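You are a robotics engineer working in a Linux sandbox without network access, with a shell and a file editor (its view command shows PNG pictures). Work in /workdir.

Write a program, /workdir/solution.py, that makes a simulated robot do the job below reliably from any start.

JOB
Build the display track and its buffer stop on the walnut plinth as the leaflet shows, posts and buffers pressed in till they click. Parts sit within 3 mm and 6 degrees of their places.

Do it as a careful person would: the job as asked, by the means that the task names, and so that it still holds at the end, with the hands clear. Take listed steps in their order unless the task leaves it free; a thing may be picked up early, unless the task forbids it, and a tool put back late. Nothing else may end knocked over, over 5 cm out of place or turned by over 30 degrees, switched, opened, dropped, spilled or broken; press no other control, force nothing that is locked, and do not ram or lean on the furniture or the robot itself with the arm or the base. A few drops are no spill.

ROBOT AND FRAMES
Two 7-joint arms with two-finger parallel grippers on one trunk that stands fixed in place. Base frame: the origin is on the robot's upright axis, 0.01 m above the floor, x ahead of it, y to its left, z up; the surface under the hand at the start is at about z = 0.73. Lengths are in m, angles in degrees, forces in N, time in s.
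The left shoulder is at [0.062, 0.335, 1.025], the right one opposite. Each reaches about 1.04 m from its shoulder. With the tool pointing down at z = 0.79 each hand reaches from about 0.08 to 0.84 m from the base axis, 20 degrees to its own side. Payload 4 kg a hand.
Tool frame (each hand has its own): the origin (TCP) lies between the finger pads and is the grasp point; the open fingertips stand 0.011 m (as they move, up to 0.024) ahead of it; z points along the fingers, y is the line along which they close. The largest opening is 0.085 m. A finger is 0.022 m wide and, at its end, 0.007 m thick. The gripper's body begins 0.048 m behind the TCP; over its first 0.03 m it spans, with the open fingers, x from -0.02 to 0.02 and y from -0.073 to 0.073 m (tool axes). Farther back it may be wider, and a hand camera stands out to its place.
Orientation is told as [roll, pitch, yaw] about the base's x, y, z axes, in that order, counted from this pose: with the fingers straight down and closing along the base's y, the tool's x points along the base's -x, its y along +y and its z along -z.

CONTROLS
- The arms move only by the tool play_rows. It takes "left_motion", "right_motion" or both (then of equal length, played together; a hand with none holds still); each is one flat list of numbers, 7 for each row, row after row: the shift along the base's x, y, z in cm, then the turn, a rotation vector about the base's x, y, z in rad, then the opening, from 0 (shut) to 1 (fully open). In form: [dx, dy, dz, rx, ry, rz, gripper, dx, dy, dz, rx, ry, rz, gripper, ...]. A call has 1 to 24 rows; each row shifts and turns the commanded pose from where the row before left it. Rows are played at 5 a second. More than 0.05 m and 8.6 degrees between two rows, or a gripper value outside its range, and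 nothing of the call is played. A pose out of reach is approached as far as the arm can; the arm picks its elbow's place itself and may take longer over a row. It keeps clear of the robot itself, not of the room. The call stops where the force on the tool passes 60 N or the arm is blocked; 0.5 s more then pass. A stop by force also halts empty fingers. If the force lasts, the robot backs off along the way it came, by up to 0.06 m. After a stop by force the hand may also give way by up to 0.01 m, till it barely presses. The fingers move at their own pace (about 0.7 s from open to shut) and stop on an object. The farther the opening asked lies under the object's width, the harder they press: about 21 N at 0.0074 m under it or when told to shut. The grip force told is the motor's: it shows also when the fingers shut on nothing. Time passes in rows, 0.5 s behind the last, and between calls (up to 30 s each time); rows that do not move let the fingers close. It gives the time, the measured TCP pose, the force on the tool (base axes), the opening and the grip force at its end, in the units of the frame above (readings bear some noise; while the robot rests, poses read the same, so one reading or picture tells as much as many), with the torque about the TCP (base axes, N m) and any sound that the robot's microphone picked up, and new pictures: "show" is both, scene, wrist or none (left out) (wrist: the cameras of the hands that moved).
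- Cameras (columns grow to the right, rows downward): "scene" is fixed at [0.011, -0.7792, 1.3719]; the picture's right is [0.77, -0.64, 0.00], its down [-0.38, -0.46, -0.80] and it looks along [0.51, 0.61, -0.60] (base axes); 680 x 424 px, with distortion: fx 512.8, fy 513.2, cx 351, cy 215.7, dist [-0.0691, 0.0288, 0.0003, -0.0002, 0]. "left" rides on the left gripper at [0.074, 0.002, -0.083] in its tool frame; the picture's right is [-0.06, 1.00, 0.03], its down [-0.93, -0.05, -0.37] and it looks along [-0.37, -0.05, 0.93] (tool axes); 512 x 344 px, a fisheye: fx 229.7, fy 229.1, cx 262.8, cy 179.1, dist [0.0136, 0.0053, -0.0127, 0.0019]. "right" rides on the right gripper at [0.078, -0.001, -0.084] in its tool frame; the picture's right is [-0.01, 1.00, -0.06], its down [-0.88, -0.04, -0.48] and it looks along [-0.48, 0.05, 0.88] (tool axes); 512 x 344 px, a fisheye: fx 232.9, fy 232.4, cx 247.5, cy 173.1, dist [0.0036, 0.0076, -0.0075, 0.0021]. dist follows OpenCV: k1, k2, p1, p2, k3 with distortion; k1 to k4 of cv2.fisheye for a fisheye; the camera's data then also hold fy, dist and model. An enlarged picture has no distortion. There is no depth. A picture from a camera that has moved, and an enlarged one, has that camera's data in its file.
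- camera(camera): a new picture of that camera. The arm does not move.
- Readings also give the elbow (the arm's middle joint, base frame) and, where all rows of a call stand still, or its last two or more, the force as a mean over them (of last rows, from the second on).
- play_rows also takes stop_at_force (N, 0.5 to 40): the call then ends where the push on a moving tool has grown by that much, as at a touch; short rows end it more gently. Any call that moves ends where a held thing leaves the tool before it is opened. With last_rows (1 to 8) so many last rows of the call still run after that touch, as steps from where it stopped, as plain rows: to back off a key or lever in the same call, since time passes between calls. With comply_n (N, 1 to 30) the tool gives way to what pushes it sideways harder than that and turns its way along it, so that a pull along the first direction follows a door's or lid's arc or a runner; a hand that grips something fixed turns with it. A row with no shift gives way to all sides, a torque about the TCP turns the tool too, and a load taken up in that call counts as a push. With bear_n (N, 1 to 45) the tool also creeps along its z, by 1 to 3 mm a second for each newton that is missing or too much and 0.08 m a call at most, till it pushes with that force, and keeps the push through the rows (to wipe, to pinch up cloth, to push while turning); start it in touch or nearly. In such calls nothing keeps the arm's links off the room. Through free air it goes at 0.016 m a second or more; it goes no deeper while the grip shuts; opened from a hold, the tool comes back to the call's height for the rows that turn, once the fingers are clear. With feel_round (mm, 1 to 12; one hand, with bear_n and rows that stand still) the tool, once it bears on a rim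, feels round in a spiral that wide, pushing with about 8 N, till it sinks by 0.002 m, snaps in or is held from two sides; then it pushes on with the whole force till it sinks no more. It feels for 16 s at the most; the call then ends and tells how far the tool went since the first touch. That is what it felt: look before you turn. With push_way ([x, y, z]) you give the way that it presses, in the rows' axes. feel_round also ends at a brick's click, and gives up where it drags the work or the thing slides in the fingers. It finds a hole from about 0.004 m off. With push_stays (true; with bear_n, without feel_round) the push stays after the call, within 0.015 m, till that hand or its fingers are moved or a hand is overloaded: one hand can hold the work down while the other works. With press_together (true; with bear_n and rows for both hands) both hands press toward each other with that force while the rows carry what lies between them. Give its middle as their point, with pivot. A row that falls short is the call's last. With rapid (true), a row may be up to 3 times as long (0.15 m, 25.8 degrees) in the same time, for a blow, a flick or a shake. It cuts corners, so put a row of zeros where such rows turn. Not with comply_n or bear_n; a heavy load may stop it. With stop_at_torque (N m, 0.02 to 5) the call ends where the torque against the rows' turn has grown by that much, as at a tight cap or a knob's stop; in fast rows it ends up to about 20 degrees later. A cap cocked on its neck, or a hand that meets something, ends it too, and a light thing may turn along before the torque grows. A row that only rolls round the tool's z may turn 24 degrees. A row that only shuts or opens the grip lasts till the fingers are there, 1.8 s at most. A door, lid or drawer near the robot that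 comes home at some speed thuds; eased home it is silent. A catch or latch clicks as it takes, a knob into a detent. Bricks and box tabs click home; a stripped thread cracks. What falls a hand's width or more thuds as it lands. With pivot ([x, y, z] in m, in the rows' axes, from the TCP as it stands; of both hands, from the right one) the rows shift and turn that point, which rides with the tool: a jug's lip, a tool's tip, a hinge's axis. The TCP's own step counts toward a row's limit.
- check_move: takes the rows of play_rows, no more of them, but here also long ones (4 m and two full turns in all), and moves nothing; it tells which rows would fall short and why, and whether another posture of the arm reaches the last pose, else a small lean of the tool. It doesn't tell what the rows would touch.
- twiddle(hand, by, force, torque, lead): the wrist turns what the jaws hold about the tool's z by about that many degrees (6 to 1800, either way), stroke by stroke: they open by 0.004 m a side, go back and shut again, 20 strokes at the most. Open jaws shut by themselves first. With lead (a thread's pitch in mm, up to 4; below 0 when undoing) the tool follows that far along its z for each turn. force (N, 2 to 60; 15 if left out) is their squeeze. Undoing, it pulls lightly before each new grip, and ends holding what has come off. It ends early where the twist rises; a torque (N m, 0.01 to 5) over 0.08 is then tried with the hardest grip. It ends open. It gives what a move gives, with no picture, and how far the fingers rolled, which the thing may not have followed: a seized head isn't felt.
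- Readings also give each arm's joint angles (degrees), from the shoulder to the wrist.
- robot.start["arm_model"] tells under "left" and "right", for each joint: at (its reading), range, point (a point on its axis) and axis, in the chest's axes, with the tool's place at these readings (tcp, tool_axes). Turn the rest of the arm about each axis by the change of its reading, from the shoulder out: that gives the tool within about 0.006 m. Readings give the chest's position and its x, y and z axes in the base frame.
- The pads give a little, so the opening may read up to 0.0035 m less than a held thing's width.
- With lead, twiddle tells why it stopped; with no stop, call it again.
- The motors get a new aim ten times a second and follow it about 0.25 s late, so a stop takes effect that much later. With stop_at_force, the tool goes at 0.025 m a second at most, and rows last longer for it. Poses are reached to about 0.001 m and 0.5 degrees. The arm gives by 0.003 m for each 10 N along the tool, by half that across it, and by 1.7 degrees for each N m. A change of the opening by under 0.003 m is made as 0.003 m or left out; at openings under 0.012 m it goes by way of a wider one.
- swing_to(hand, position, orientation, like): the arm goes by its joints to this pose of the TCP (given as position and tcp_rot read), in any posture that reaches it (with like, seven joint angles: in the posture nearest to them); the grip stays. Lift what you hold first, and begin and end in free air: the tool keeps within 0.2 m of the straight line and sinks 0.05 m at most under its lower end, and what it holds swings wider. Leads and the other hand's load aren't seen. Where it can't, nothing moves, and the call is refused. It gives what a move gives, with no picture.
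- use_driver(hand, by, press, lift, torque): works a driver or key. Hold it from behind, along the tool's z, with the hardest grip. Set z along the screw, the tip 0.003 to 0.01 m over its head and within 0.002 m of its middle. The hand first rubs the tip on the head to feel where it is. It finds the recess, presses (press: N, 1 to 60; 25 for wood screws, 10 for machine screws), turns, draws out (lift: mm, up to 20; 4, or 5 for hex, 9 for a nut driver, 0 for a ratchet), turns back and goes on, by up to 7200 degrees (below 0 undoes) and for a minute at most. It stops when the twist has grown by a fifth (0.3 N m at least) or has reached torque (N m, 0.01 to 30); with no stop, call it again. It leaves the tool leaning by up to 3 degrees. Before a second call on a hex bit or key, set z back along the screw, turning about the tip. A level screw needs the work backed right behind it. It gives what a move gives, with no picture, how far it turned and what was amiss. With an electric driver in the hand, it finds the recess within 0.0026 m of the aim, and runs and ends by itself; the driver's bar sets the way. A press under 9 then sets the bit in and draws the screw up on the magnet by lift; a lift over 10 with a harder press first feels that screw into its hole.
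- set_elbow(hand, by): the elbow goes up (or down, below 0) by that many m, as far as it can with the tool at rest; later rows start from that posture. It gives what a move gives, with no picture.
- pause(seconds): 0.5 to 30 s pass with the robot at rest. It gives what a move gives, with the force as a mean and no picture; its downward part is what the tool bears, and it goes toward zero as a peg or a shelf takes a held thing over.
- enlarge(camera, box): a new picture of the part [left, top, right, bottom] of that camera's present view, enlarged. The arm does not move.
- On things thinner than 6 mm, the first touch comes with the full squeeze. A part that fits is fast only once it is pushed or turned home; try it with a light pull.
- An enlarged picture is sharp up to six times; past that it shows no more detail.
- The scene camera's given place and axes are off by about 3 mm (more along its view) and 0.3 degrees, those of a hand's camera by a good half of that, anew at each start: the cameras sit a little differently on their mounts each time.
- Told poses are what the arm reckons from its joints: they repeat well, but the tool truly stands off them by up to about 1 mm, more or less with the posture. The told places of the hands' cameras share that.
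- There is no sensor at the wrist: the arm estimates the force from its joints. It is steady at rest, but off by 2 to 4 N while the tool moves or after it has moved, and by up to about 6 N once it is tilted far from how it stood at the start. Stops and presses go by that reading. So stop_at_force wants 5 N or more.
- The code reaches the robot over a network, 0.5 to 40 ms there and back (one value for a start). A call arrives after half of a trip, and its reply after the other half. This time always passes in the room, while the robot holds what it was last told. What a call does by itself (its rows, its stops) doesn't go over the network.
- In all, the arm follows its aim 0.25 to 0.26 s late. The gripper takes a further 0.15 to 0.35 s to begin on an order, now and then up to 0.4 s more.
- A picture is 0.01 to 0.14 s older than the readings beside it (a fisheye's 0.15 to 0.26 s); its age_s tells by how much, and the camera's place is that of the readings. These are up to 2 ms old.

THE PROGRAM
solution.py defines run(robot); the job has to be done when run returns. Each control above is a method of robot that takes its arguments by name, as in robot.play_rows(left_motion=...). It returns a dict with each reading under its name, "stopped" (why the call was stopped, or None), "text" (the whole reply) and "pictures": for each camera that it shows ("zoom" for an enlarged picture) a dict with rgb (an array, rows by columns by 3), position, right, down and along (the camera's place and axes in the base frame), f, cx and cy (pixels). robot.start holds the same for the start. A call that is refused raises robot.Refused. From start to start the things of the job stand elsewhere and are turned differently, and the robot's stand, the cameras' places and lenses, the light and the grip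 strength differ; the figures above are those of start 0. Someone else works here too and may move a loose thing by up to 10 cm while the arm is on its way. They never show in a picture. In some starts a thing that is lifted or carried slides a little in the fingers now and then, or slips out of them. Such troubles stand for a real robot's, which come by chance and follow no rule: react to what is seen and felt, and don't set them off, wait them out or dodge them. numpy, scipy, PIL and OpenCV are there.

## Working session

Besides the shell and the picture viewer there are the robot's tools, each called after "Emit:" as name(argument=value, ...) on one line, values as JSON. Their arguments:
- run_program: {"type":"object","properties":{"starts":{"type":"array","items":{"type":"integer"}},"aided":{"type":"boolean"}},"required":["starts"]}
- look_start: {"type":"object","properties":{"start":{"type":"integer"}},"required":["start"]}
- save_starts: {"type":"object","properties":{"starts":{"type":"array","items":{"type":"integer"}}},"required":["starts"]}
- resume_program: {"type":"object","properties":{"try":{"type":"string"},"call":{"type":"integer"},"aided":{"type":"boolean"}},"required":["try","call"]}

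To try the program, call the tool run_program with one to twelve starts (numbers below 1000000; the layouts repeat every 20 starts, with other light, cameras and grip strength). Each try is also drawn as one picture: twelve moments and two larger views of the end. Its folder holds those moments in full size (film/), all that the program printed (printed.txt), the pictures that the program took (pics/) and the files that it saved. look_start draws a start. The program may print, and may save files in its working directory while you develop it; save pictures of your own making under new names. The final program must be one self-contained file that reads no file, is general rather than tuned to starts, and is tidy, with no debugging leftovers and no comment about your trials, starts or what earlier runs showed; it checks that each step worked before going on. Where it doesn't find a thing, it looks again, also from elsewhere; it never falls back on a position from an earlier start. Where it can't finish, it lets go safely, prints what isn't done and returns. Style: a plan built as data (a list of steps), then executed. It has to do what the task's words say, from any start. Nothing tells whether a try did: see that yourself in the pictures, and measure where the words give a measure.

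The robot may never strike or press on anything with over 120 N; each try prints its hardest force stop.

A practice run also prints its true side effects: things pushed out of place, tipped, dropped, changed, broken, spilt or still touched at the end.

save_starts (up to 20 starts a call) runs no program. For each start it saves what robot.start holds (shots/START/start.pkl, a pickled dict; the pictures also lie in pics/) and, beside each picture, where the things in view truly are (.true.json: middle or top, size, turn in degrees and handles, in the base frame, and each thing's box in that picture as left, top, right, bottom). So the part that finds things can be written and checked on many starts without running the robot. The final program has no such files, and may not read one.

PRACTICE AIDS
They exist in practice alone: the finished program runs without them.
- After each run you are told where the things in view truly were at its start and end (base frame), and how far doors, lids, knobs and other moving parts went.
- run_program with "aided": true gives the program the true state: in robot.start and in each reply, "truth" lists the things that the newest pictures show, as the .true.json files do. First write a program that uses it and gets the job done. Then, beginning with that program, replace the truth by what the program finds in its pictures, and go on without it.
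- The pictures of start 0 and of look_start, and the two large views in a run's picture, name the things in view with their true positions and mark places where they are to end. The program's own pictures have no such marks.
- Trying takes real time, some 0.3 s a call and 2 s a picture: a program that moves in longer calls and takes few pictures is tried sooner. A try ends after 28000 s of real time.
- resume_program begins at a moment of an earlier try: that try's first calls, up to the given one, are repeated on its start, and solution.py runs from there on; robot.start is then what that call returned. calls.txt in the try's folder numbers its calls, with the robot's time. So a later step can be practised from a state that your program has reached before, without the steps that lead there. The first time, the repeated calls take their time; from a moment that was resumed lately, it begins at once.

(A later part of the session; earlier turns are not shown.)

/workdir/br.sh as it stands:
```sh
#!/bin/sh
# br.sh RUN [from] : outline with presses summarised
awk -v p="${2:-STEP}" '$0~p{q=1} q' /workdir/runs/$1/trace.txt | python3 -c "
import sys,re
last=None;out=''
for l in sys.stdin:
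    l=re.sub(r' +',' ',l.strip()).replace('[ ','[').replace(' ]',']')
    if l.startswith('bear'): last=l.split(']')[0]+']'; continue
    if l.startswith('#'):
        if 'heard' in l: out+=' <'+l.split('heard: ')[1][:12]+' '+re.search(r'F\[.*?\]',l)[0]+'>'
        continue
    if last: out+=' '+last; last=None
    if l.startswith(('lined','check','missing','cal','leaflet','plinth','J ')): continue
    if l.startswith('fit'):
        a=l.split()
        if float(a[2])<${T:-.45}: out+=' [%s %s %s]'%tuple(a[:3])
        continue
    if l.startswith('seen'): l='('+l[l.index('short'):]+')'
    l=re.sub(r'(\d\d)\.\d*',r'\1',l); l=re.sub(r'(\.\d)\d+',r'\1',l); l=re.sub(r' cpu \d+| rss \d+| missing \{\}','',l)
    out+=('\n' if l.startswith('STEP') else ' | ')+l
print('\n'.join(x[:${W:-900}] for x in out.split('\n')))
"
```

```bash
cd /workdir && cat src/50_planner.py
```

```text
# --------------------------------------------------------------------------
# Planning: routes, grasps and handovers
# --------------------------------------------------------------------------

STAND_OFF = 45 * MM
PICK_SLACKS, PUT_SLACKS = (14, 9, 5), (7,)
EASY_LEAN = 47
LEANS_AND_ROLLS = [(EASY_LEAN, (0,)), (EASY_LEAN, (0, -6, 6, -13, 13)), (70, (0, -13, 13))]
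DETOURS = [(0, 0), (0, 35), (0, 60), (50, 40), (0, 90), (90, 90), (170, 90), (60, 180), (200, 200)]


def glide(start, end, long_way=False, stride=15 * MM, twist=6):
    """Poses from start to end; the tool leans the short way and rolls either way."""
    axis, lean = np.cross(start[:3, 2], end[:3, 2]), angle(start[:3, 2], end[:3, 2])
    roll = heading(turned(start, axis, lean)[:3, :3].T @ end[:3, 0])
    roll -= np.copysign(360, roll) * long_way
    shift = end[:3, 3] - start[:3, 3]
    count = int(max(np.linalg.norm(shift) / stride, np.hypot(lean, roll) / twist)) + 1
    return [shifted(turned(start, axis, lean * t) @ turn(Z, roll * t), shift * t)
            for t in np.arange(1, count + 1) / count]


def followable(arm, poses):
    """Whether the arm can pass through the poses without winding its wrist past the end of its range."""
    rolls = arm.joints[6:]
    for pose in poses:
        options = arm.linkage.postures(pose)[:, 6]
        rolls = options[np.any(np.abs(options[:, None] - rolls) < 90, axis=1)]
        if not len(rolls):
            return False
    return True


def routes(arm, room, goal):
    """Free ways to the goal as lists of poses: first those well within the joints' ranges, the direct ones first."""
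    start, opening = arm.aim, arm.width
    margin = min(15 * MM, *(room.gap(arm, pose, opening, arm.load) - 2 * MM for pose in (start, goal)))
    for easy, (back, up), long_way in itertools.product((True, False), DETOURS, (False, True)):
        first, last = (shifted(pose, np.array([-back, 0, up]) * MM) for pose in (start, goal))
        for via, pose in ((first, start), (last, goal)):
            via[0, 3] = max(via[0, 3], min(pose[0, 3], 0.3))
            via[2, 3] = max(pose[2, 3], min(start[2, 3], goal[2, 3]) + up * MM)
        legs = [(start, first, False), (first, last, long_way), (last, goal, False)]
        legs = [leg for leg in legs if leg[2] or not np.allclose(leg[0], leg[1])]
        if (followable(arm, [pose for leg in legs for pose in glide(*leg, 80 * MM, 25)]) == easy
                and all(room.gap(arm, pose, opening, arm.load) > margin for leg in legs for pose in glide(*leg))):
            yield [pose for leg in legs for pose in (leg[0], *glide(*leg, 34 * MM, 7.5))][1:] or [goal]


def backed(pose, distance=STAND_OFF):
    return pose @ frame(-distance * Z)


@dataclass(eq=False)
class Grasp:
    """The tool's pose in a part's frame, the width between the pads, and how awkward a hold it is."""
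    tool: np.ndarray
    width: float
    cost: float


@lru_cache(maxsize=None)
def grasps(scale, *pinches):
    found = []
    for rank, pinch in enumerate(pinches):
        forward = -Z if pinch.axis is not Z else -X
        base = frame(axes=np.column_stack([np.cross(pinch.axis, forward), pinch.axis, forward]))
        for spot, offset, pitch, flip, bite in itertools.product(pinch.spots, pinch.offsets, range(0, 360, 15), (0, 180), pinch.bites):
            tool = frame(np.array(spot) * scale * MM) @ base @ turn(Y, pitch) @ frame(offset * MM * X) @ turn(Z, flip)
            width = pinch.width * scale * MM
            cost = 40 * rank + 0.5 * (np.linalg.norm(np.subtract(spot, pinch.spots[0])) + offset) + 2.5 * (pinch.bites[0] - bite)
            found.append(Grasp(backed(tool, fingertip(width) - bite * scale * MM), width, cost))
    return found


@dataclass(eq=False)
class Hold:
    """An arm with a grasp on a part, which is taken as spun about its axis, and how far the jaws may open."""
    arm: Arm
    grasp: Grasp
    spin: np.ndarray
    opening: float
    cost: float

    def tool(self, pose):
        return pose @ self.spin @ self.grasp.tool

    def twins(self, spins):
        """The same hold, told for each of the spins that leave the part unchanged."""
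        return [replace(self, grasp=replace(self.grasp, tool=turn(Z, spin) @ self.grasp.tool), spin=self.spin @ turn(Z, -spin))
                for spin in spins]


def strain(arm, poses):
    """How near the arm comes to poses that failed it and to the ends of its ranges; infinite beyond those."""
    postures = [arm.linkage.postures(pose) for pose in poses]
    if not all(map(len, postures)) or np.ptp([joints[0, 6] for joints in postures]) > 90:
        return np.inf
    stretch = max(map(arm.linkage.stretch, poses))
    snags = sum(np.all(np.less(apart(poses[0], snag), (60 * MM, 12))) for snag in arm.snags)
    return (40 * snags + 300 * max(0, stretch - 0.95) + 0.3 * max(0, abs(postures[0][0, 6]) - 140)
            + 3 * (len(ELBOWS) - min(map(len, postures))) + 30 * max(0, -arm.side * poses[0][1, 3]))


def holds(arm, room, pose, choice, slacks, spins, most_lean, rolls=(0,)):
    """The ways in which the arm can reach a part at that pose; the best for each grasp of the choice.

    Jaws that come in rolled tip the part by that much as they shut.
    """
    best = {}
    spins, rolls = [turn(Z, spin) for spin in spins], [turn(X, roll) for roll in rolls]
    for roll, grasp, spin in itertools.product(rolls, choice, spins):
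        if roll is not rolls[0]:
            tips = backed(grasp.tool, -fingertip(grasp.width))
            spin = spin @ tips @ roll @ inverse(tips)
        tool = pose @ spin @ grasp.tool
        if -tool[2, 2] < np.cos(np.radians(most_lean)) or abs(tool[2, 1]) > most_lean / 150:
            continue
        cost = grasp.cost + 0.4 * angle(tool[:3, 2], -Z) + (20 if roll is rolls[0] else 100) * abs(tool[2, 1])
        if grasp in best and best[grasp].cost <= cost or arm.linkage.stretch(tool) > 0.99:
            continue
        for slack in slacks:
            opening = grasp.width + slack * MM
            if room.gap(arm, tool, opening) > 1.2 * MM:
                cost += 1.5 * (slacks[0] - slack) + strain(arm, [tool, backed(tool), shifted(tool, STAND_OFF * Z)])
                clear = min(room.gap(arm, backed(tool, d), opening) - d / 15 for d in (15 * MM, STAND_OFF)) > 0
                if clear and cost < (best[grasp].cost if grasp in best else np.inf):
                    best[grasp] = Hold(arm, grasp, spin, opening, cost)
                break
    return best


def camera_first(options):
    """Of some holds, those with the camera on the side of the part's peg, where it sees the hole; if there are any."""
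    return {grasp: hold for grasp, hold in options.items() if grasp.tool[2, 0] < 0} or options


def plan_pinch(bench, arms, step, pinch):
    """A hold with that pinch on a step's part in its seat."""
    seat, choice, spins = bench.seat(step), grasps(bench.scale, pinch), KINDS[step.kind].spins
    return cheapest([(hold.cost + 50 * apart(arm.pose, seat)[0], hold) for arm in arms
                     for hold in holds(arm, bench.room(), seat, choice, (10,), spins, EASY_LEAN).values()],
                    f"no hand can reach the {step.kind}")[0]


def plan_poke(arms, room, point):
    """An arm and a tool pose that set the shut fingertips on a point from above."""
    options = []
    for arm, yaw, lean in itertools.product(arms, range(0, 360, 15), (0, -15, 15, -30, 30)):
        tip = np.array([11 * MM * np.sign(lean), 0, fingertip(0)])
        tool = frame(point) @ turn(Z, yaw) @ turn(Y, -lean) @ FINGERS_DOWN @ frame(-tip)
        if room.gap(arm, shifted(tool, 5 * MM * Z), 0) > 3.5 * MM:
            options.append((abs(lean) + strain(arm, [tool, backed(tool)]) + 0.02 * apart(arm.pose, tool)[1]
                            + 20 * apart(arm.pose, tool)[0], arm, tool))
    return cheapest(options, "no hand can reach there")


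def plan_brace(arm, room, point, way):
    """A tool pose that sets the arm's shut fingertips against a point, to take a level push along that way."""
    options = []
    for yaw, lean, flip in itertools.product((0, -20, 20), (60, 52, 45), (180, 0)):
        tool = frame(point) @ turn(Z, heading(way) + yaw) @ turn(Y, lean) @ FINGERS_DOWN @ turn(Z, flip)
        corner = np.sign(np.round(-way @ tool[:3, :3], 1)) * (11 * MM, 7 * MM, fingertip(0))
        tool = tool @ frame(-corner)
        if room.gap(arm, shifted(tool, 8 * MM * way), 0) > 3 * MM:
            options.append((2 * abs(yaw) - lean - flip / 18 + strain(arm, [tool, backed(tool)]), tool))
    return cheapest(options, "there is no room to hold against the push")[0]


def plan_vantage(arms, room, target, offset):
    """An arm and a tool pose from which its camera sees the target, from about that offset."""
    options = []
    for arm, pull, yaw in itertools.product(arms, (0, 0.06, 0.12, 0.2), range(0, 360, 30)):
        eye = target + offset + pull * unit((np.array([0.35, 0.3 * arm.side, 0]) - target - offset) * (1, 1, 0))
        tool = turn(Z, yaw) @ FINGERS_DOWN
        sight = tool[:3, :3] @ (Z - 0.15 * X)
        tool = turned(tool, np.cross(sight, target - eye), angle(sight, target - eye))
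        tool = shifted(tool, eye - apply(tool, arm.camera[:3, 3]))
        cost = 300 * pull + strain(arm, [tool]) + 0.05 * apart(arm.pose, tool)[1] + 20 * apart(arm.pose, tool)[0]
        if cost < min([np.inf] + [option[0] for option in options]) and room.gap(arm, tool, FULL_OPENING) > 15 * MM:
            options.append((cost, arm, tool))
    return cheapest(options, "no hand can look there")


def within_reach(arm, room, wish, target):
    """A free pose that the arm reaches, from which the target looks much as from the wished one."""
    across = np.cross(Z, arm.linkage.shoulder - target)
    poses = [(lean + 0.4 * abs(roll), turned(wish @ turn(Z, roll), across, lean, target))
             for lean, roll in itertools.product(range(0, 50, 8), (0, -20, 20))]
    return cheapest([(cost + strain(arm, [pose]), pose) for cost, pose in poses
                     if room.gap(arm, pose, FULL_OPENING) > 18 * MM], "the hand cannot get there")[0]


def cheapest(options, complaint):
    cost, *choice = min(options, key=lambda option: option[0], default=[np.inf])
    if cost == np.inf:
        raise Setback(complaint)
    return choice


def leave_room(giver, taker):
    """Whether two holds leave each other room on one part."""
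    giving = Room(giver.arm.body(giver.grasp.tool, giver.grasp.width + 12 * MM))
    return all(giving.gap_to(apply(piece.pose, piece.shape.skin(10 * MM)), 9 * MM, 8 * MM) > 8 * MM
               for back in (0, 20 * MM, STAND_OFF)
               for piece in taker.arm.body(backed(taker.grasp.tool, back), taker.grasp.width + 16 * MM))


def meeting(room, part, giver, taker, place):
    """A pose at that place for a part that passes from one hold to the other, or None."""
    first, second = giver.grasp.tool[:3, 2], taker.grasp.tool[:3, 2]
    left, up = unit(second - first) * giver.arm.side, -unit(first + second)
    level = frame(axes=np.array([np.cross(left, up), left, up])) @ frame(-part.at(frame()).middle)
    options = []
    for yaw, pitch in itertools.product((0, -20, 20, -40, 40), (0, -25, 25, -55, 55, -85, 85)):
        pose = frame(place) @ turn(Z, yaw) @ turn(Y, pitch) @ level
        tools = [(hold.arm, pose @ hold.grasp.tool) for hold in (giver, taker)]
        cost = 0.2 * (abs(yaw) + abs(pitch)) + sum(strain(arm, [tool, backed(tool)]) for arm, tool in tools)
        if cost < 35 and all(room.gap(arm, tool, 40 * MM, part.at(inverse(tool) @ pose)) > 12 * MM for arm, tool in tools):
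            options.append((cost, pose))
    return min(options, key=lambda option: option[0])[1] if options else None


@dataclass
class Transfer:
    """A part is picked with one hold and put with another, or with the same.

    It is handed over at the meeting pose, if there is one. It goes to its seat,
    or first to a stopover on the table, where it can be taken anew.
    """
    part: Thing
    pick: Hold
    put: Hold
    meeting: np.ndarray = None
    stopover: np.ndarray = None

    def __lt__(self, other):
        return self.pick.cost + self.put.cost < other.pick.cost + other.put.cost


class TransferPlanner:
    """Finds how one of some like parts can get to a seat. Helpers, arms with their tool poses, will be busy there."""

    def __init__(self, bench, arms, parts, seat, helpers, most_lean, rolls):
        self.bench, self.arms, self.parts, self.rolls = bench, arms, parts, rolls
        self.holds = partial(holds, spins=KINDS[parts[0].kind].spins, most_lean=most_lean)
        self.every = grasps(bench.scale, *KINDS[parts[0].kind].pinches)
        self.room = bench.room(but=parts[0] if len(parts) == 1 else None)
        crowded = Room(self.room.things + [piece for arm, tool in helpers.items() for piece in arm.body(tool, 0)])
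        self.puts = {arm: self.holds(arm, crowded, seat, self.every, PUT_SLACKS) for arm in arms if arm not in helpers}
        if helpers:
            self.puts = {arm: camera_first(puts) for arm, puts in self.puts.items()}

    def picks(self, arm, choice):
        return [(part, pick) for part in self.parts for pick in
                self.holds(arm, self.bench.room(but=part), part.pose, choice, PICK_SLACKS, rolls=self.rolls).values()]

    def best(self):
        direct = [Transfer(part, pick, puts[pick.grasp]) for arm, puts in self.puts.items()
                  for part, pick in self.picks(arm, puts)]
        if direct:
            return min(direct)
        picks = [option for arm in self.arms for option in self.picks(arm, self.every)]
        return self.handed_over(picks) or self.by_stopover(picks)

    def handed_over(self, picks):
        picks = [(part, twin) for part, pick in picks for twin in pick.twins(KINDS[part.kind].spins)]
        puts = [put for puts in self.puts.values() for put in puts.values()]
        if not picks or not puts or KINDS[self.parts[0].kind].round:
            return None
        first, second = np.array([pick.grasp.tool for _, pick in picks]), np.array([put.grasp.tool for put in puts])
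        cosines = first[:, :3, 2] @ second[:, :3, 2].T
        fitting = np.argwhere((cosines < 0.57) & (cosines > -0.88) & (cdist(first[:, :3, 3], second[:, :3, 3]) > 40 * MM))
        pairs = sorted(Transfer(*picks[i], puts[j]) for i, j in fitting if picks[i][1].arm is not puts[j].arm)
        pairs = list(itertools.islice((pair for pair in thinned(pairs, 8000) if leave_room(pair.pick, pair.put)), 16))
        spots = [self.bench.spot(0.15, -self.bench.plinth.place[1]), *self.bench.free_spots(self.parts[0])[:2]]
        places = [spot + height * Z for spot in spots for height in (0.075, 0.1)] + [spot + 0.15 * Z for spot in spots]
        for place, pair in itertools.product(places, pairs):
            pair.meeting = meeting(self.room, pair.part, pair.pick, pair.put, place)
            if pair.meeting is not None:
                return pair
        return None

    def by_stopover(self, picks):
        """Sets a part down where it can go straight on to its seat or, failing that, where it lies free."""
        if not picks:
            return None
        part = min(picks, key=lambda option: option[1].cost)[0]
        picks = {arm: {pick.grasp: pick for other, pick in picks if other is part and pick.arm is arm} for arm in self.arms}
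        room, fallback = self.bench.room(but=part), None
        for spot, up, yaw in itertools.product(self.bench.free_spots(part), KINDS[part.kind].ups, range(0, 360, 45)):
            pose = frame(spot + 6 * MM * Z) @ turn(Z, yaw) @ resting(part.shape, up)
            if room.gap_to(apply(pose, part.shape.skin(4 * MM))) < 5 * MM:
                continue
            transfers = [Transfer(part, picks[arm][grasp], put, stopover=pose) for arm in self.arms
                         for grasp, put in self.holds(arm, room, pose, picks[arm], PICK_SLACKS[:1]).items()]
            if transfers and any(self.holds(arm, room, shifted(pose, -6 * MM * Z), puts, PICK_SLACKS[:1])
                                 for arm, puts in self.puts.items()):
                return min(transfers)
            fallback = fallback or min(transfers, default=None)
        return fallback if fallback and apart(fallback.stopover, part.pose)[0] > 40 * MM else None


def plan_transfer(bench, arms, parts, seat, helpers):
    """The transfer of one of the parts towards the seat, with as little lean and roll as will do; or None."""
    plans = (TransferPlanner(bench, arms, parts, seat, helpers, *limits).best() for limits in LEANS_AND_ROLLS)
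    return next(filter(None, plans), None)


def drags(bench, part):
    """Short level shifts that bring a hemmed-in part to where a hand has room over it; the best first."""
    room, skin = Room(bench.things(but=part)), apply(part.pose, part.shape.skin(4 * MM))
    funnel = part.middle + Shape().lathe([(22, 0), (45, 40), (75, 85)]).corners

    def cost(shift):
        brink = max(0, bench.table.distance(part.middle + shift - 0.1 * Z) + 60 * MM)
        away = max(0, np.linalg.norm((part.middle + shift)[:2] - (0.45, 0)) - 0.25)
        crowding = -room.gap_to(funnel + shift, 0, -1)
        return 50 * (brink + crowding) + 3 * away + abs(np.linalg.norm(shift) - 30 * MM)

    def free(shift):
        return room.gap_to(skin + shift + 2 * MM * Z, 0, -2 * MM) >= -2 * MM

    lines = [list(itertools.takewhile(free, np.outer(np.arange(5, 300, 5) * MM, turn(Z, yaw)[:3, 0])))
             for yaw in heading(part.pose[:3, 0]) + np.arange(0, 360, 15)]
    if not any(lines):
        raise Setback(f"the {part.kind} is wedged")
    shifts = sorted((min(line, key=cost) for line in lines if line), key=cost)
    return [shift for shift in shifts if cost(shift) < cost(shifts[0]) + 0.3]


def plan_scoop(bench, arms, part):
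    """A hold, its tool pose and a drag, with jaws that go round the whole of a small part, however it lies.

    If possible, one finger stands behind the part. The drag is cut short where the hand would have no room.
    """
    choice = grasps(bench.scale, Pinch(Y, KINDS[part.kind].length, [(0, 0, 0)], (-2, -5), (0, -4, 4, -8, 8)))
    feet = [frame(np.r_[part.middle[:2], part.corners[:, 2].min()]) @ turn(Z, yaw) for yaw in range(0, 180, 10)]
    room, shifts = bench.room(but=part), drags(bench, part)
    options = [(hold.cost + 150 * (abs(unit(shift) @ foot[:3, 0]) - share) + 10 * rank, hold, hold.tool(foot), share * shift)
               for arm, foot in itertools.product(arms, feet)
               for hold in holds(arm, room, foot, choice, PICK_SLACKS, NONE, 20).values()
               for (rank, shift), share in itertools.product(enumerate(shifts), (1, 0.75, 0.5, 0.25))]
    for _, hold, tool, shift in sorted(options, key=lambda option: option[0]):
        if all(room.gap(hold.arm, shifted(tool, share * shift), hold.opening) > 0 for share in np.linspace(1, 0, 15)):
            return hold, tool, shift
    raise Setback(f"the {part.kind} is wedged")
```

```bash
cd /workdir && cat src/65_scout.py src/30_arm.py
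```

```text
# --------------------------------------------------------------------------
# Moving about and finding things
# --------------------------------------------------------------------------

ROUGH_TABLE = Thing("table", Shape().block((300, 760), (-400, 400), (-200, 0)), frame((0, 0, 0.735)))
OVERVIEWS = [(0.38, 0.22, 15), (0.42, 0.16, 25), (0.34, 0.3, 5)]
CALIBRATION_POSES = [(0, 0.09, 0.08, 0, -20, 20), (-0.02, 0.07, 0.09, -25, 0, 100),
                     (-0.02, 0.09, 0.09, 15, 0, 100), (-0.04, 0.07, 0.11, 0, -10, 170)]
SEARCH_SPOTS = [(0.12, 0), (0.14, -0.31), (0.36, -0.31), (0.14, 0.33), (0.36, 0.33), (0.28, 0), (0.25, 0.55)]
POOR_FIT, FAIR_FIT, GOOD_FIT, SURE_FIT, CLEAR_FIT = 0.33, 0.37, 0.45, 0.54, 0.62
SIGHT_LINES = np.array([(0.03, 0, 0.33), (-0.1, 0.1, 0.27), (-0.1, -0.1, 0.27), (0.1, 0.05, 0.25), (-0.16, 0, 0.22)])


def refit(thing, views, doubts, others=(), axes=np.eye(3)):
    """The thing, expected about there, fitted with ever wider doubts until it sits well on its edges; or None."""
    best, bar = None, FAIR_FIT
    for doubt in doubts:
        seen, score = fit(thing, views, doubt, others, axes)
        if score > bar:
            best, bar = seen, score
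        if bar > CLEAR_FIT:
            break
        bar += 0.05
    return best


class Scout:
    """Moves both arms through free air, and keeps the bench up to date with what their cameras find."""

    def __init__(self, robot):
        self.arms = [Arm(robot, hand) for hand in HANDS]
        self.bench = None

    def other(self, arm):
        return self.arms[arm is self.arms[0]]

    def room_for(self, arm):
        other = self.other(arm)
        return self.bench.room(extra=other.body(other.pose, other.width) + other.carried(other.pose))

    def follow_route(self, arm, goal):
        arm.aim = arm.pose if apart(arm.pose, arm.aim)[1] > 1.2 else frame(arm.pose[:3, 3], arm.aim[:3, :3])
        poses = next(filter(arm.can_follow, itertools.islice(routes(arm, self.room_for(arm), goal), 12)), None)
        return poses is not None and arm.move(*poses) and np.all(np.less(apart(arm.pose, goal), (5 * MM, 2.5)))

    def travel(self, arm, goal):
        """Brings the tool to the goal; where no route does, the arm takes a new posture high up first."""
        if self.follow_route(arm, goal):
            return
        note("NO ROUTE", arm.hand, ps(arm.pose), ps(goal))
        high = frame((0.4, 0.3 * arm.side, self.bench.height + 0.26))
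        waits = [frame(high[:3, 3], arm.aim[:3, :3]), *(high @ turn(Z, yaw * arm.side) @ FINGERS_DOWN for yaw in (0, 150))]
        if any(self.follow_route(arm, wait) for wait in waits):
            for wait in reversed(waits):
                with suppress(Setback):
                    arm.swing(wait)
                if self.follow_route(arm, goal):
                    return
        arm.snags.append(goal)
        raise Setback(f"the {arm.hand} hand has no free way")

    def berth(self, arm):
        return frame((0.32, 0.5 * arm.side, self.bench.height + 0.24)) @ turn(Z, 90 * arm.side) @ FINGERS_DOWN

    def park(self, arm):
        """Takes the arm to its own side; the other one goes first if it is in the way."""
        if apart(arm.pose, self.berth(arm))[0] > 20 * MM and not self.follow_route(arm, self.berth(arm)):
            self.follow_route(self.other(arm), self.berth(self.other(arm)))
            self.travel(arm, self.berth(arm))

    def go_look(self, target, offset):
        arm, tool = plan_vantage(self.arms, self.bench.room(), target, offset)
        self.park(self.other(arm))
        self.travel(arm, tool)
        arm.set_jaws(FULL_OPENING)
        return arm

    def look_from_aside(self, holder):
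        """A picture of what one hand holds, taken by the other from across the pads."""
        arm, part = self.other(holder), holder.carried(holder.pose)[0]
        across = holder.pose[:3, 1] * np.sign(holder.pose[:3, 1] @ (-1, arm.side, 0))
        _, tool = plan_vantage([arm], self.room_for(arm), part.middle, 0.23 * across + (0, 0.08 * arm.side, 0.15))
        if apart(arm.pose, tool)[0] > 40 * MM:
            self.travel(arm, tool)
            arm.set_jaws(FULL_OPENING)
        view = arm.look(around(part.corners, 45 * MM))
        view.riders += holder.body(holder.pose, holder.width)
        work = self.bench.work()
        seen, score = fit(work, [view], spread(1.5, 0.3), [part])
        if score > FAIR_FIT:
            view.told = work.pose @ inverse(seen.pose) @ view.told
        return view

    def lay_out(self, plinth, scale, views):
        bench = Bench(plinth, scale)
        rough = ROUGH_TABLE.at(frame(bench.height * Z))
        bench.table = find_table([Chart(view, rough, [plinth]) for view in views], plinth)
        bench.fixtures["leaflet"] = find_leaflet(views, bench.table, [plinth])
        self.bench = bench

    def get_bearings(self, x, y, lean):
        """Finds the plinth, the table and the leaflet, and sets both cameras true on the plinth."""
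        for arm in self.arms:
            arm.swing(frame((x, y * arm.side, 1.06)) @ turn(Y, -lean) @ FINGERS_DOWN)
        views, close_ups = [arm.look() for arm in self.arms], []
        self.lay_out(*find_plinth(views, ROUGH_TABLE), views)
        centre = facing(self.bench.plinth)
        for arm in self.arms:
            self.park(self.other(arm))
            half = apply(centre, np.array([(x, y * arm.side, 0) for x in (-0.08, 0.08) for y in (-0.05, 0.18)]))
            for x, y, z, roll, pitch, yaw in CALIBRATION_POSES:
                wish = (centre @ frame((x, y * arm.side, z)) @ turn(X, roll * arm.side) @ turn(Y, pitch)
                        @ turn(Z, yaw * arm.side) @ FINGERS_DOWN)
                with suppress(Setback):
                    self.travel(arm, within_reach(arm, self.bench.room(), wish, half.mean(axis=0)))
                    close_ups.append(arm.look(half))
        self.lay_out(*calibrate(self.bench.plinth, self.bench.scale, close_ups), views)
        return views

    def scan(self, target, offset, thorough):
        """Looks at a place and notes the missing things that are there.

        A thorough scan also tries things lying on top of others, and takes a second look at doubtful ones.
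        """
        bench = self.bench
        arm = self.go_look(target, offset)
        view = arm.look()
        if thorough:
            self.check_stands(arm, view)
        chart, doubtful = Chart(view, bench.table, bench.things()), []
        for kind in KINDS:
            likely = []
            for guess, slotted in self.guesses(kind, chart):
                if bench.missing()[kind] and self.in_sight(guess, view):
                    close_up = arm.look(around(guess.corners, 15 * MM))
                    thing, score = (in_slot(guess, close_up, bench) if slotted
                                    else identify(guess, [close_up], bench, thorough))
                    judge(self, guess, slotted, view, close_up, thing, score)
                    on_table = thing.corners[:, 2].min() < bench.height + 2 * MM
                    if score > GOOD_FIT and slotted or score > CLEAR_FIT and on_table:
                        bench.add(thing)
                    elif score > SURE_FIT and on_table:
                        likely.append((thing, score))
                    elif score > POOR_FIT and thorough:
                        doubtful.append((thing, score, close_up))
            for thing, _ in best_few(likely):
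                if bench.missing()[kind]:
                    bench.add(thing)
        for guess, _, close_up in best_few(doubtful):
            if bench.missing()[guess.kind]:
                self.confirm(guess, close_up)
        return view

    def check_stands(self, arm, view):
        """Measures the stands in that view anew, as they are easily nudged."""
        for stand in self.bench.fixtures.values():
            if stand.kind in STANDS and view.frames(stand.corners).all():
                close_up = arm.look(around(stand.corners, 25 * MM))
                seen = refit(stand, [close_up], [sliding(2, 1), sliding(10, 5)], self.bench.things(but=stand))
                stand.pose = (seen or stand).pose

    def guesses(self, kind, chart):
        """Where missing things of a kind may be: in their stand, or where the chart suggests."""
        bench = self.bench
        yield from ((slot, True) for slot in bench.slots(kind))
        if bench.missing()[kind]:
            found = chart.candidates(kind, bench.shapes[kind], bench.missing()[kind] + 2, bench.things())
            yield from ((guess, False) for guess, merit in found if merit > 0.08)

    def in_sight(self, guess, view):
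        alike = [thing for thing in self.bench.things() if thing.kind in (guess.kind, "leaflet")]
        return (view.frames(guess.corners).all() and angle(view.eye - guess.middle, Z) < 50
                and view.shows(apply(guess.pose, guess.shape.core()), alike).mean() > 0.6
                and Room(self.bench.out_of_bounds()).gap_to(guess.corners) > 0)

    def confirm(self, guess, first):
        """Takes a second look at a doubtful thing from another side, and notes it if it is there."""
        lines = SIGHT_LINES[1:] @ self.bench.table.pose[:3, :3].T
        line = min(lines, key=lambda line: abs(angle(line, first.eye - guess.middle) - 35))
        arm = self.go_look(guess.middle, 0.85 * line)
        views = [first, arm.look(around(guess.corners, 15 * MM))]
        thing, score = identify(guess, views, self.bench, True)
        judge(self, guess, 2, first, views[1], thing, score)
        if score > GOOD_FIT:
            self.bench.add(thing)

    def search(self, done, spots=None, lines=SIGHT_LINES, thorough=True):
        """Looks at the spots, or else all over the work place, from one side after another until done."""
        spots = spots or [self.bench.spot(*spot) for spot in SEARCH_SPOTS]
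        views = []
        for line, spot in itertools.product(lines, spots):
            if not done():
                with suppress(Setback):
                    views.append(self.scan(spot, self.bench.table.pose[:3, :3] @ line, thorough))
        return views

    def survey(self):
        """Finds the plinth and what lies round it."""
        for overview in OVERVIEWS:
            with suppress(Setback):
                views = self.get_bearings(*overview)
                views += self.search(lambda: not self.bench.missing(), lines=SIGHT_LINES[:2], thorough=False)
                self.bench.fixtures["leaflet"] = find_leaflet(views, self.bench.table, [self.bench.plinth])
                return
        raise Setback("the plinth was not found")

    def find_parts(self, kind):
        """The loose parts of a kind. A lost one is sought where it was last seen; everywhere, if no other is left."""
        bench = self.bench

        def parts():
            return [part for part in bench.loose if part.kind == kind]

        if bench.missing()[kind] and kind in bench.last_seen:
            self.search(lambda: not bench.missing()[kind], [bench.last_seen[kind]], SIGHT_LINES[:3])
        if not parts():
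            self.search(parts, lines=SIGHT_LINES[:1])
        if not parts():
            bench.loose, bench.fixtures = [], {"leaflet": bench.fixtures["leaflet"]}
            self.search(lambda: not bench.missing())
        if not parts():
            raise Setback(f"no {kind} was found", tries=3)
        return parts()

    def find_work(self):
        """Finds the plinth again, with all that is built on it."""
        bench = self.bench
        for line in SIGHT_LINES[:3]:
            arm, work = self.go_look(bench.plinth.place, line), bench.work()
            options = [fit(work, [arm.look(around(work.corners, 20 * MM))], sliding(6, 2), bench.loose)]
            if options[0][1] < SURE_FIT:
                chart = Chart(arm.look(), bench.table, [*bench.fixtures.values(), *bench.loose])
                for guess, _ in chart.candidates("plinth", bench.plinth.shape, 3):
                    view = arm.look(around(guess.corners, 30 * MM))
                    options += [fit(work.at(guess.pose @ turn(Z, spin)), [view], sliding(10, 3), bench.loose) for spin in HALF]
            work, score = best_fit(options)
            if score > GOOD_FIT:
                bench.plinth.pose = work.pose
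                return
        raise Setback("the plinth was not found")


# --------------------------------------------------------------------------
# Arms
# --------------------------------------------------------------------------

FULL_OPENING = 85 * MM
ELBOWS = (-45, -65, -25, -5)
JOINT_SLACK = np.array([5, 5, 5, 9, 5, 4, 7])


class Linkage:
    """An arm's kinematics, for postures with the elbow up and somewhat outward."""

    def __init__(self, model, chest):
        axes, points = unit(np.array(model["axis"])), np.array(model["point"]) + chest
        self.limits = np.array(model["range"])
        self._set_joints(axes, points)
        links = self.links(-np.array(model["at"]))
        self._set_joints(np.einsum("jab,jb->ja", links[:, :3, :3], axes),
                         np.array([apply(link, point) for link, point in zip(links, points)]))
        self.tool = links[6] @ frame(np.array(model["tcp"]) + chest, np.array(model["tool_axes"]).T)
        self.shoulder = self.points[1]
        self.span = np.linalg.norm(self.points[5] - self.shoulder)

    def _set_joints(self, axes, points):
        self.axes, self.points = axes, points
        self.twists = np.zeros((7, 4, 4))
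        self.twists[:, :3, :3] = np.cross(np.eye(3), axes[:, None])
        self.twists[:, :3, 3] = np.cross(points, axes)

    def links(self, joints):
        """How far each link has moved from the straight arm."""
        radians = np.radians(joints)[..., None, None]
        links = np.eye(4) + np.sin(radians) * self.twists + (1 - np.cos(radians)) * (self.twists @ self.twists)
        for j in range(1, 7):
            links[..., j, :, :] = links[..., j - 1, :, :] @ links[..., j, :, :]
        return links

    def wrist(self, pose):
        return apply(pose @ inverse(self.tool), self.points[5])

    def stretch(self, pose):
        return np.linalg.norm(self.wrist(pose) - self.shoulder) / self.span

    def postures(self, pose):
        """The joint angles, well inside their ranges, that give the pose: none or a few sets."""
        if self.stretch(pose) > 0.995:
            return np.zeros((0, 7))
        wrist, free = self.wrist(pose), [0, 1, 3]
        swing = heading(wrist - self.shoulder) * np.sign(self.axes[0, 2])
        joints = np.array([[swing + 0.4 * elbow, 45, elbow, 80, 0, 0, 0] for elbow in ELBOWS], float)
        for _ in range(12):
            links = self.links(joints)
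            points = np.einsum("kjab,jb->kja", links[..., :3, :3], self.points) + links[..., :3, 3]
            miss = wrist - points[:, 5]
            if np.abs(miss).max() < 0.5 * MM:
                break
            axes = np.einsum("kjab,jb->kja", links[..., :3, :3], self.axes)
            rates = np.cross(axes, points[:, 5:6] - points)[:, free]
            change = np.linalg.solve(rates @ rates.transpose(0, 2, 1) + 1e-5 * np.eye(3), rates @ miss[..., None])
            joints[:, free] += np.clip(np.degrees(change[..., 0]), -25, 25)
        basis = np.array([np.cross(self.axes[5], self.axes[4]), self.axes[5], self.axes[4]])
        rest = basis @ links[:, 3, :3, :3].transpose(0, 2, 1) @ pose[:3, :3] @ self.tool[:3, :3].T @ basis.T
        joints[:, 4:] = Rotation.from_matrix(rest).as_euler("ZYZ", degrees=True)
        joints[:, 6] *= np.sign(self.axes[4] @ self.axes[6])
        inside = (joints > self.limits[:, 0] + JOINT_SLACK) & (joints < self.limits[:, 1] - JOINT_SLACK)
        return joints[inside.all(axis=1) & (np.linalg.norm(miss, axis=1) < 2 * MM)]


class Arm:
    """One arm with its gripper and camera."""

    def __init__(self, robot, hand):
        self.robot, self.hand = robot, hand
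        self.side = 1 if hand == "left" else -1
        self.linkage = Linkage(robot.start["arm_model"][hand], np.array(robot.start["chest position"]))
        self.reading = robot.start
        self.aim = self.pose
        self.jaws = min(self.width, FULL_OPENING)
        self.mount = Mount()
        self.lens = robot.start["pictures"][hand]
        self.camera = inverse(self.pose) @ View(self.lens, self.mount, []).told
        self.wrist_shape = wrist_shape(self.camera[:3, 3])
        self.load = None
        self.dropped = None
        self.steady = True
        self.tare = self.force
        self.clicks = 0
        self.snags = []

    @property
    def pose(self):
        tilt = Rotation.from_euler("xyz", self.reading[self.hand + "_tcp_rot"], degrees=True)
        return frame(self.reading[self.hand + "_position"], tilt.as_matrix()) @ FINGERS_DOWN

    @property
    def width(self):
        return self.reading[self.hand + "_gripper_width"]

    @property
    def force(self):
        return np.array(self.reading[self.hand + "_contact_force"])

    @property
    def joints(self):
        return np.array(self.reading[self.hand + "_joint angles"])

    def fingers(self, pose, opening):
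        return Thing("fingers", finger_shape(max(0, round(opening / MM))), pose)

    def body(self, pose, opening):
        return [self.fingers(pose, opening), Thing("wrist", self.wrist_shape, pose)]

    def carried(self, pose):
        """The load, which is kept in the tool frame, as it stands with the tool at that pose."""
        return [self.load.at(pose @ self.load.pose)] if self.load else []

    def _rows(self, steps):
        return {self.hand + "_motion": [float(value) for step in steps
                                        for value in (*step[:3] * 100, *step[3:], self.jaws / FULL_OPENING)]}

    def call(self, control, **arguments):
        try:
            reply = getattr(self.robot, control)(**arguments)
        except self.robot.Refused as refusal:
            raise Setback(f"{control} was refused: {refusal}") from refusal
        self.clicks += any(sound in reply["text"].partition("heard:")[2] for sound in ("snap", "click"))
        return reply

    def play(self, steps, **options):
        """Plays the steps; tells whether they all ran."""
        for first in range(0, len(steps), 24):
            batch = steps[first:first + 24]
            self.reading = self.call("play_rows", **self._rows(batch), **options)
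            stopped = self.reading["stopped"]
            self.steady = not (np.any(batch[-2:]) or stopped)
            for step in batch:
                self.aim = self.pose if stopped else stepped(self.aim, step)
            if self.load and (self.width < 3 * MM or "left the tool" in (stopped or "")):
                self.dropped, self.load = self.carried(self.pose)[0], None
                raise Setback(f"the {self.dropped.kind} slipped out of the fingers")
            distance, degrees = apart(self.pose, self.aim)
            if stopped or max(distance / (15 * MM), degrees / 6) > 1 + np.linalg.norm(self.force) / 15:
                self.aim = self.pose
                return False
        return True

    def steps_through(self, poses, stride, twist=8.0):
        steps = []
        for start, end in zip([self.aim, *poses], poses):
            length, degrees = apart(start, end)
            count = int(max(length / stride, degrees / twist)) + 1
            steps += [step_between(start, end) / count] * count
        return steps

    def move(self, *poses, stride=35 * MM, rest=2, **options):
        return self.play(self.steps_through(poses, stride) + [np.zeros(6)] * rest, **options)

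    def nudge(self, goal, about=None, **options):
        """Makes up what the readings say is missing to a near goal, for a point that rides with the tool.

        A small lean is left alone: the wrist would stick and throw the tool off sideways.
        The tool starts out in free air, so what force it reads there is kept as its tare.
        """
        self.tare = self.force
        about = goal[:3, 3] if about is None else about
        spin = step_between(self.pose, goal)[3:]
        if angle(self.pose[:3, 2], goal[:3, 2]) < 0.8:
            spin = (spin @ goal[:3, 2]) * goal[:3, 2]
        reached = stepped(self.pose, np.r_[0, 0, 0, spin])
        shift = about - apply(reached @ inverse(goal), about)
        return self.move(stepped(self.aim, np.r_[shift, spin]), **options)

    def can_follow(self, poses):
        poses = thinned(poses, 24)
        steps = [step_between(a, b) for a, b in zip([self.aim, *poses], poses)]
        return "fall short" not in self.call("check_move", **self._rows(steps))["text"]

    def set_jaws(self, opening):
        opening = float(np.clip(opening, 0, FULL_OPENING))
        if opening != self.jaws:
            self.jaws = opening
            self.play([np.zeros(6)] * (4 + int(abs(opening - self.width) / (25 * MM))))

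    def swing(self, pose):
        """Goes to the pose by the joints, into a posture with the elbow up and out."""
        like = {"like": joints.tolist() for joints in self.linkage.postures(pose)[:1]}
        tilt = Rotation.from_matrix((pose @ FINGERS_DOWN)[:3, :3]).as_euler("xyz", degrees=True)
        self.reading = self.call("swing_to", hand=self.hand, position=pose[:3, 3].tolist(), orientation=tilt.tolist(), **like)
        self.aim, self.steady = self.pose if self.reading["stopped"] else pose, False

    def pixels(self, points):
        return lens_project(self.lens, apply(inverse(self.pose @ self.camera @ self.mount.offset), points))

    def look(self, points=None):
        """A picture from this hand once it is at rest: the whole view, or enlarged round the points."""
        if not self.steady:
            self.play([np.zeros(6)] * 2)
        if points is None:
            picture = self.call("camera", camera=self.hand)["pictures"][self.hand]
        else:
            pixels, size = self.pixels(points), np.array(self.lens["rgb"].shape[1::-1])
            low, high = pixels.min(axis=0), pixels.max(axis=0)
            pad = np.maximum(8, (np.array([88, 40]) - (high - low)) / 2)
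            rim = np.array([0.13 * size[0], 0])
            box = np.r_[np.clip(low - pad, rim, size - rim - 40), np.clip(high + pad, rim + 40, size - rim)]
            picture = self.call("enlarge", camera=self.hand, box=[int(edge) for edge in box])["pictures"]["zoom"]
        return View(picture, self.mount, [self.fingers(self.pose, self.width)])


def bear(pusher, way, force, point, travel=20 * MM, helper=None):
    """From a light touch, an arm presses along the way up to a click, that force or that travel, and eases off again.

    An arm bends sideways under load, so it goes in steps that keep the point on its line and the tool square.
    A helper takes turns with it: from the other side, it answers the push and holds its ground.
    """
    ways = {helper: -way, pusher: way} if helper else {pusher: way}
    before = {arm: copy(arm) for arm in ways}

    def gone(arm):
        return apply(arm.pose @ inverse(before[arm].pose), point) - point

    for _, (arm, way) in itertools.product(range(24), ways.items()):
        pace = 1.4 * MM
        if arm is helper:
            unmet = sum(each.force - each.tare for each in ways) @ way
            pace = np.clip((0.9 + 0.2 * unmet) * MM - 0.8 * gone(arm) @ way, -0.5 * MM, 2.5 * MM)
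        spin = 0.6 * step_between(arm.pose, before[arm].pose)[3:]
        shift = (pace + gone(arm) @ way) * way - gone(arm) - np.cross(spin, point - arm.pose[:3, 3])
        moved = arm.move(stepped(arm.aim, np.r_[shift, spin] + 0.15 * step_between(arm.pose, arm.aim)), rest=0)
        note("bear", gone(arm) * 1000, f"pace {pace * 1000:.1f} push {(arm.tare - arm.force) @ way:.1f}")
        if (not moved or arm.clicks > before[arm].clicks or (before[arm].force - arm.force) @ way > force
                or sum(gone(arm) @ way for arm, way in ways.items()) > travel):
            break
    eased = {arm: shifted(before[arm].aim, gone(arm) @ way * way) for arm, way in ways.items()}
    turns = 1 + int(apart(pusher.aim, eased[pusher])[0] / (2.5 * MM)) if helper else 1
    for turns_left, arm in itertools.product(range(turns, 0, -1), ways):
        arm.move(stepped(arm.aim, step_between(arm.aim, eased[arm]) / turns_left), stride=4 * MM, rest=0)
```

```bash
cd /workdir && ls runs/070_start166 | head -30; cat dev/e6.py | head -120; W=1200 ./br.sh 070_start166 "STEP sleeper 5" | head -4
```

```text
calls.txt
f001.jpg
f002.jpg
f003.jpg
f004.jpg
f005.jpg
f006.jpg
f007.jpg
f008.jpg
f009.jpg
f010.jpg
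f011.jpg
f012.jpg
f013.jpg
f014.jpg
f015.jpg
f016.jpg
f017.jpg
f018.jpg
f019.jpg
f020.jpg
f021.jpg
f022.jpg
f023.jpg
f024.jpg
f025.jpg
f026.jpg
f027.jpg
f028.jpg
f029.jpg


LOG=[]
def pack(v): return (v.picture,v.mount.offset,v.riders[0].pose)
def judge(B,guess,slotted,view,close,thing,score):
    thing=thing or guess
    if score>.3: note(f'J {guess.kind} slot{int(slotted)} score {score:.2f} at {thing.middle*1000} up {thing.pose[2,:3]} n{len(LOG)}')
    if len(LOG)<0 and (B.bench.built or B.bench.last_seen or score>.33): LOG.append(dict(kind=guess.kind,pose=guess.pose,slotted=slotted,view=pack(view),close=pack(close),known=[(x.kind,x.pose,x.shape.size*1000) for x in B.bench.things()],table=B.bench.table.pose))
def plan_note(t,parts,seat):
    if t is None: return note('PLAN none',[ps(p.pose) for p in parts])
    lean=lambda T:round(angle(T[:3,2],-Z))
    note(f'PLAN {t.part.kind} at {t.part.middle*1000} up {t.part.pose[2,:3]} {t.pick.arm.hand} lean {lean(t.pick.tool(t.part.pose))} c{t.pick.cost:.0f} -> {t.put.arm.hand} lean {lean(t.put.tool(seat if t.stopover is None else t.stopover))} c{t.put.cost:.0f}','' if t.meeting is None else f'MEET {t.meeting[:3,3]*1000}','' if t.stopover is None else f'STOP {ps(t.stopover)}')
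class suppress:
    def __init__(s,*a): pass
    def __enter__(s): pass
    def __exit__(s,t,e,tb):
        if t is Setback: note('suppressed',e); return True
import builtins
def print(*a): note('PRINT',*a); builtins.print(*a)
def quietly(f):
    def g(*a,**k):
        old=QUIET[0]; QUIET[0]=True
        try: return f(*a,**k)
        finally: QUIET[0]=old
    return g
Scout.scan=quietly(Scout.scan); Scout.survey=quietly(Scout.survey)
STATES=[]
def state(B,tag):
    b=B.bench; P=lambda t:(t.kind,t.pose.copy(),t.shape.size*1000)
    STATES.append(dict(tag=tag,call=_N[0],plinth=P(b.plinth),height=b.height,upright=b.upright,table=b.table.pose,fixtures=[P(t) for t in b.fixtures.values()],loose=[P(t) for t in b.loose],built={n:P(t) for n,t in b.built.items()},last=dict(b.last_seen),
        arms=[dict(offset=a.mount.offset,aim=a.aim,jaws=a.jaws,snags=list(a.snags),reading={k:v for k,v in a.reading.items() if k!='pictures'}) for a in B.arms]))
    pickle.dump((START[0],STATES),open('states.pkl','wb'))
_attempt=Builder.attempt
def attempt(B,step):
    note(f'STEP {step.name} call {_N[0]} state {len(STATES)} cpu {time.process_time():.0f} rss {__import__('resource').getrusage(0).ru_maxrss//1000} missing {dict(B.bench.missing())}'); state(B,step.name); CUR[0]=step
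    return _attempt(B,step)
Builder.attempt=attempt
_find=Scout.find_parts
def find_parts(B,kind):
    n=_N[0]; r=_find(B,kind)
    if _N[0]!=n: note('FOUND state',len(STATES)); state(B,CUR[0].name)
    return r
Scout.find_parts=find_parts
_sq=Builder.squeeze
def _squeeze(B,step):
    note(f'SQUEEZE call {_N[0]} state {len(STATES)}'); state(B,step.name); return _sq(B,step)
Builder.squeeze=_squeeze
START=[None]; CUR=[None]
_run=run
def run(robot):
    START[0]=robot.start
    try: _run(Spy(robot))
    except Exception as e: note(traceback.format_exc()); print("CRASH",repr(e)[:200])
    pickle.dump(LOG,open('seen.pkl','wb'))
def restore(B,S):
    SH=lambda k,s:(leaflet_shape(s) if k=='leaflet' else b.shapes[k])
    k,P,s=S['plinth']; b=B.bench=Bench(Thing(k,plinth_shape(s),P),s); T=lambda e:Thing(e[0],SH(e[0],e[2]),e[1])
    b.height,b.upright,b.table=S['height'],S['upright'],Thing('table',TABLE,S['table'])
    b.fixtures={e[0]:T(e) for e in S['fixtures']}; b.loose=[T(e) for e in S['loose']]; b.built={n:T(e) for n,e in S['built'].items()}; b.last_seen=S['last']
    for a,e in zip(B.arms,S['arms']):
        a.mount.offset,a.mount.doubt,a.aim,a.jaws,a.snags,a.reading=e['offset'],.7*MM,e['aim'],e['jaws'],e['snags'],e['reading']
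    return b
def resumed(robot,d,n):
    start,states=pickle.load(open(f'/workdir/runs/{d}/states.pkl','rb')); S=states[n]
    r=Spy(robot); r.start=START[0]=start; B=Builder(r); restore(B,S); _N[0]=S['call']
    CUR[0]=PLAN[[s.name for s in PLAN].index(S['tag'])]
    return B,PLAN[[s.name for s in PLAN].index(S['tag']):]

STEP sleeper 5 call 167 state 4 | PLAN sleeper at [541 402 751] up [0. -0.0 1.] left lean 1 c11 -> left lean 0 c10 | PRINT sleeper 5: the sleeper slipped out of the fingers
STEP sleeper 5 call 184 state 5 missing {'sleeper': 1} | FOUND state 6 | PLAN sleeper at [486 537 751] up [0.0 0.0 1.] left lean 2 c11 -> left lean 0 c10 | PRINT sleeper 5: the sleeper does not go into its seat
STEP sleeper 5 call 268 state 7 missing {'sleeper': 2} | FOUND state 8 | PLAN sleeper at [467 318 752] up [0.0 0. 1.] left lean 1 c10 -> left lean 0 c10 [fit44 sleeper 0.01] [fit45 sleeper 0.01] | FOUND state 9 | PLAN sleeper at [514 275 752] up [-0.0 -0.0 1.] left lean 1 c11 -> left lean 0 c10 | PRINT sleeper 5: the sleeper does not go into its seat
```

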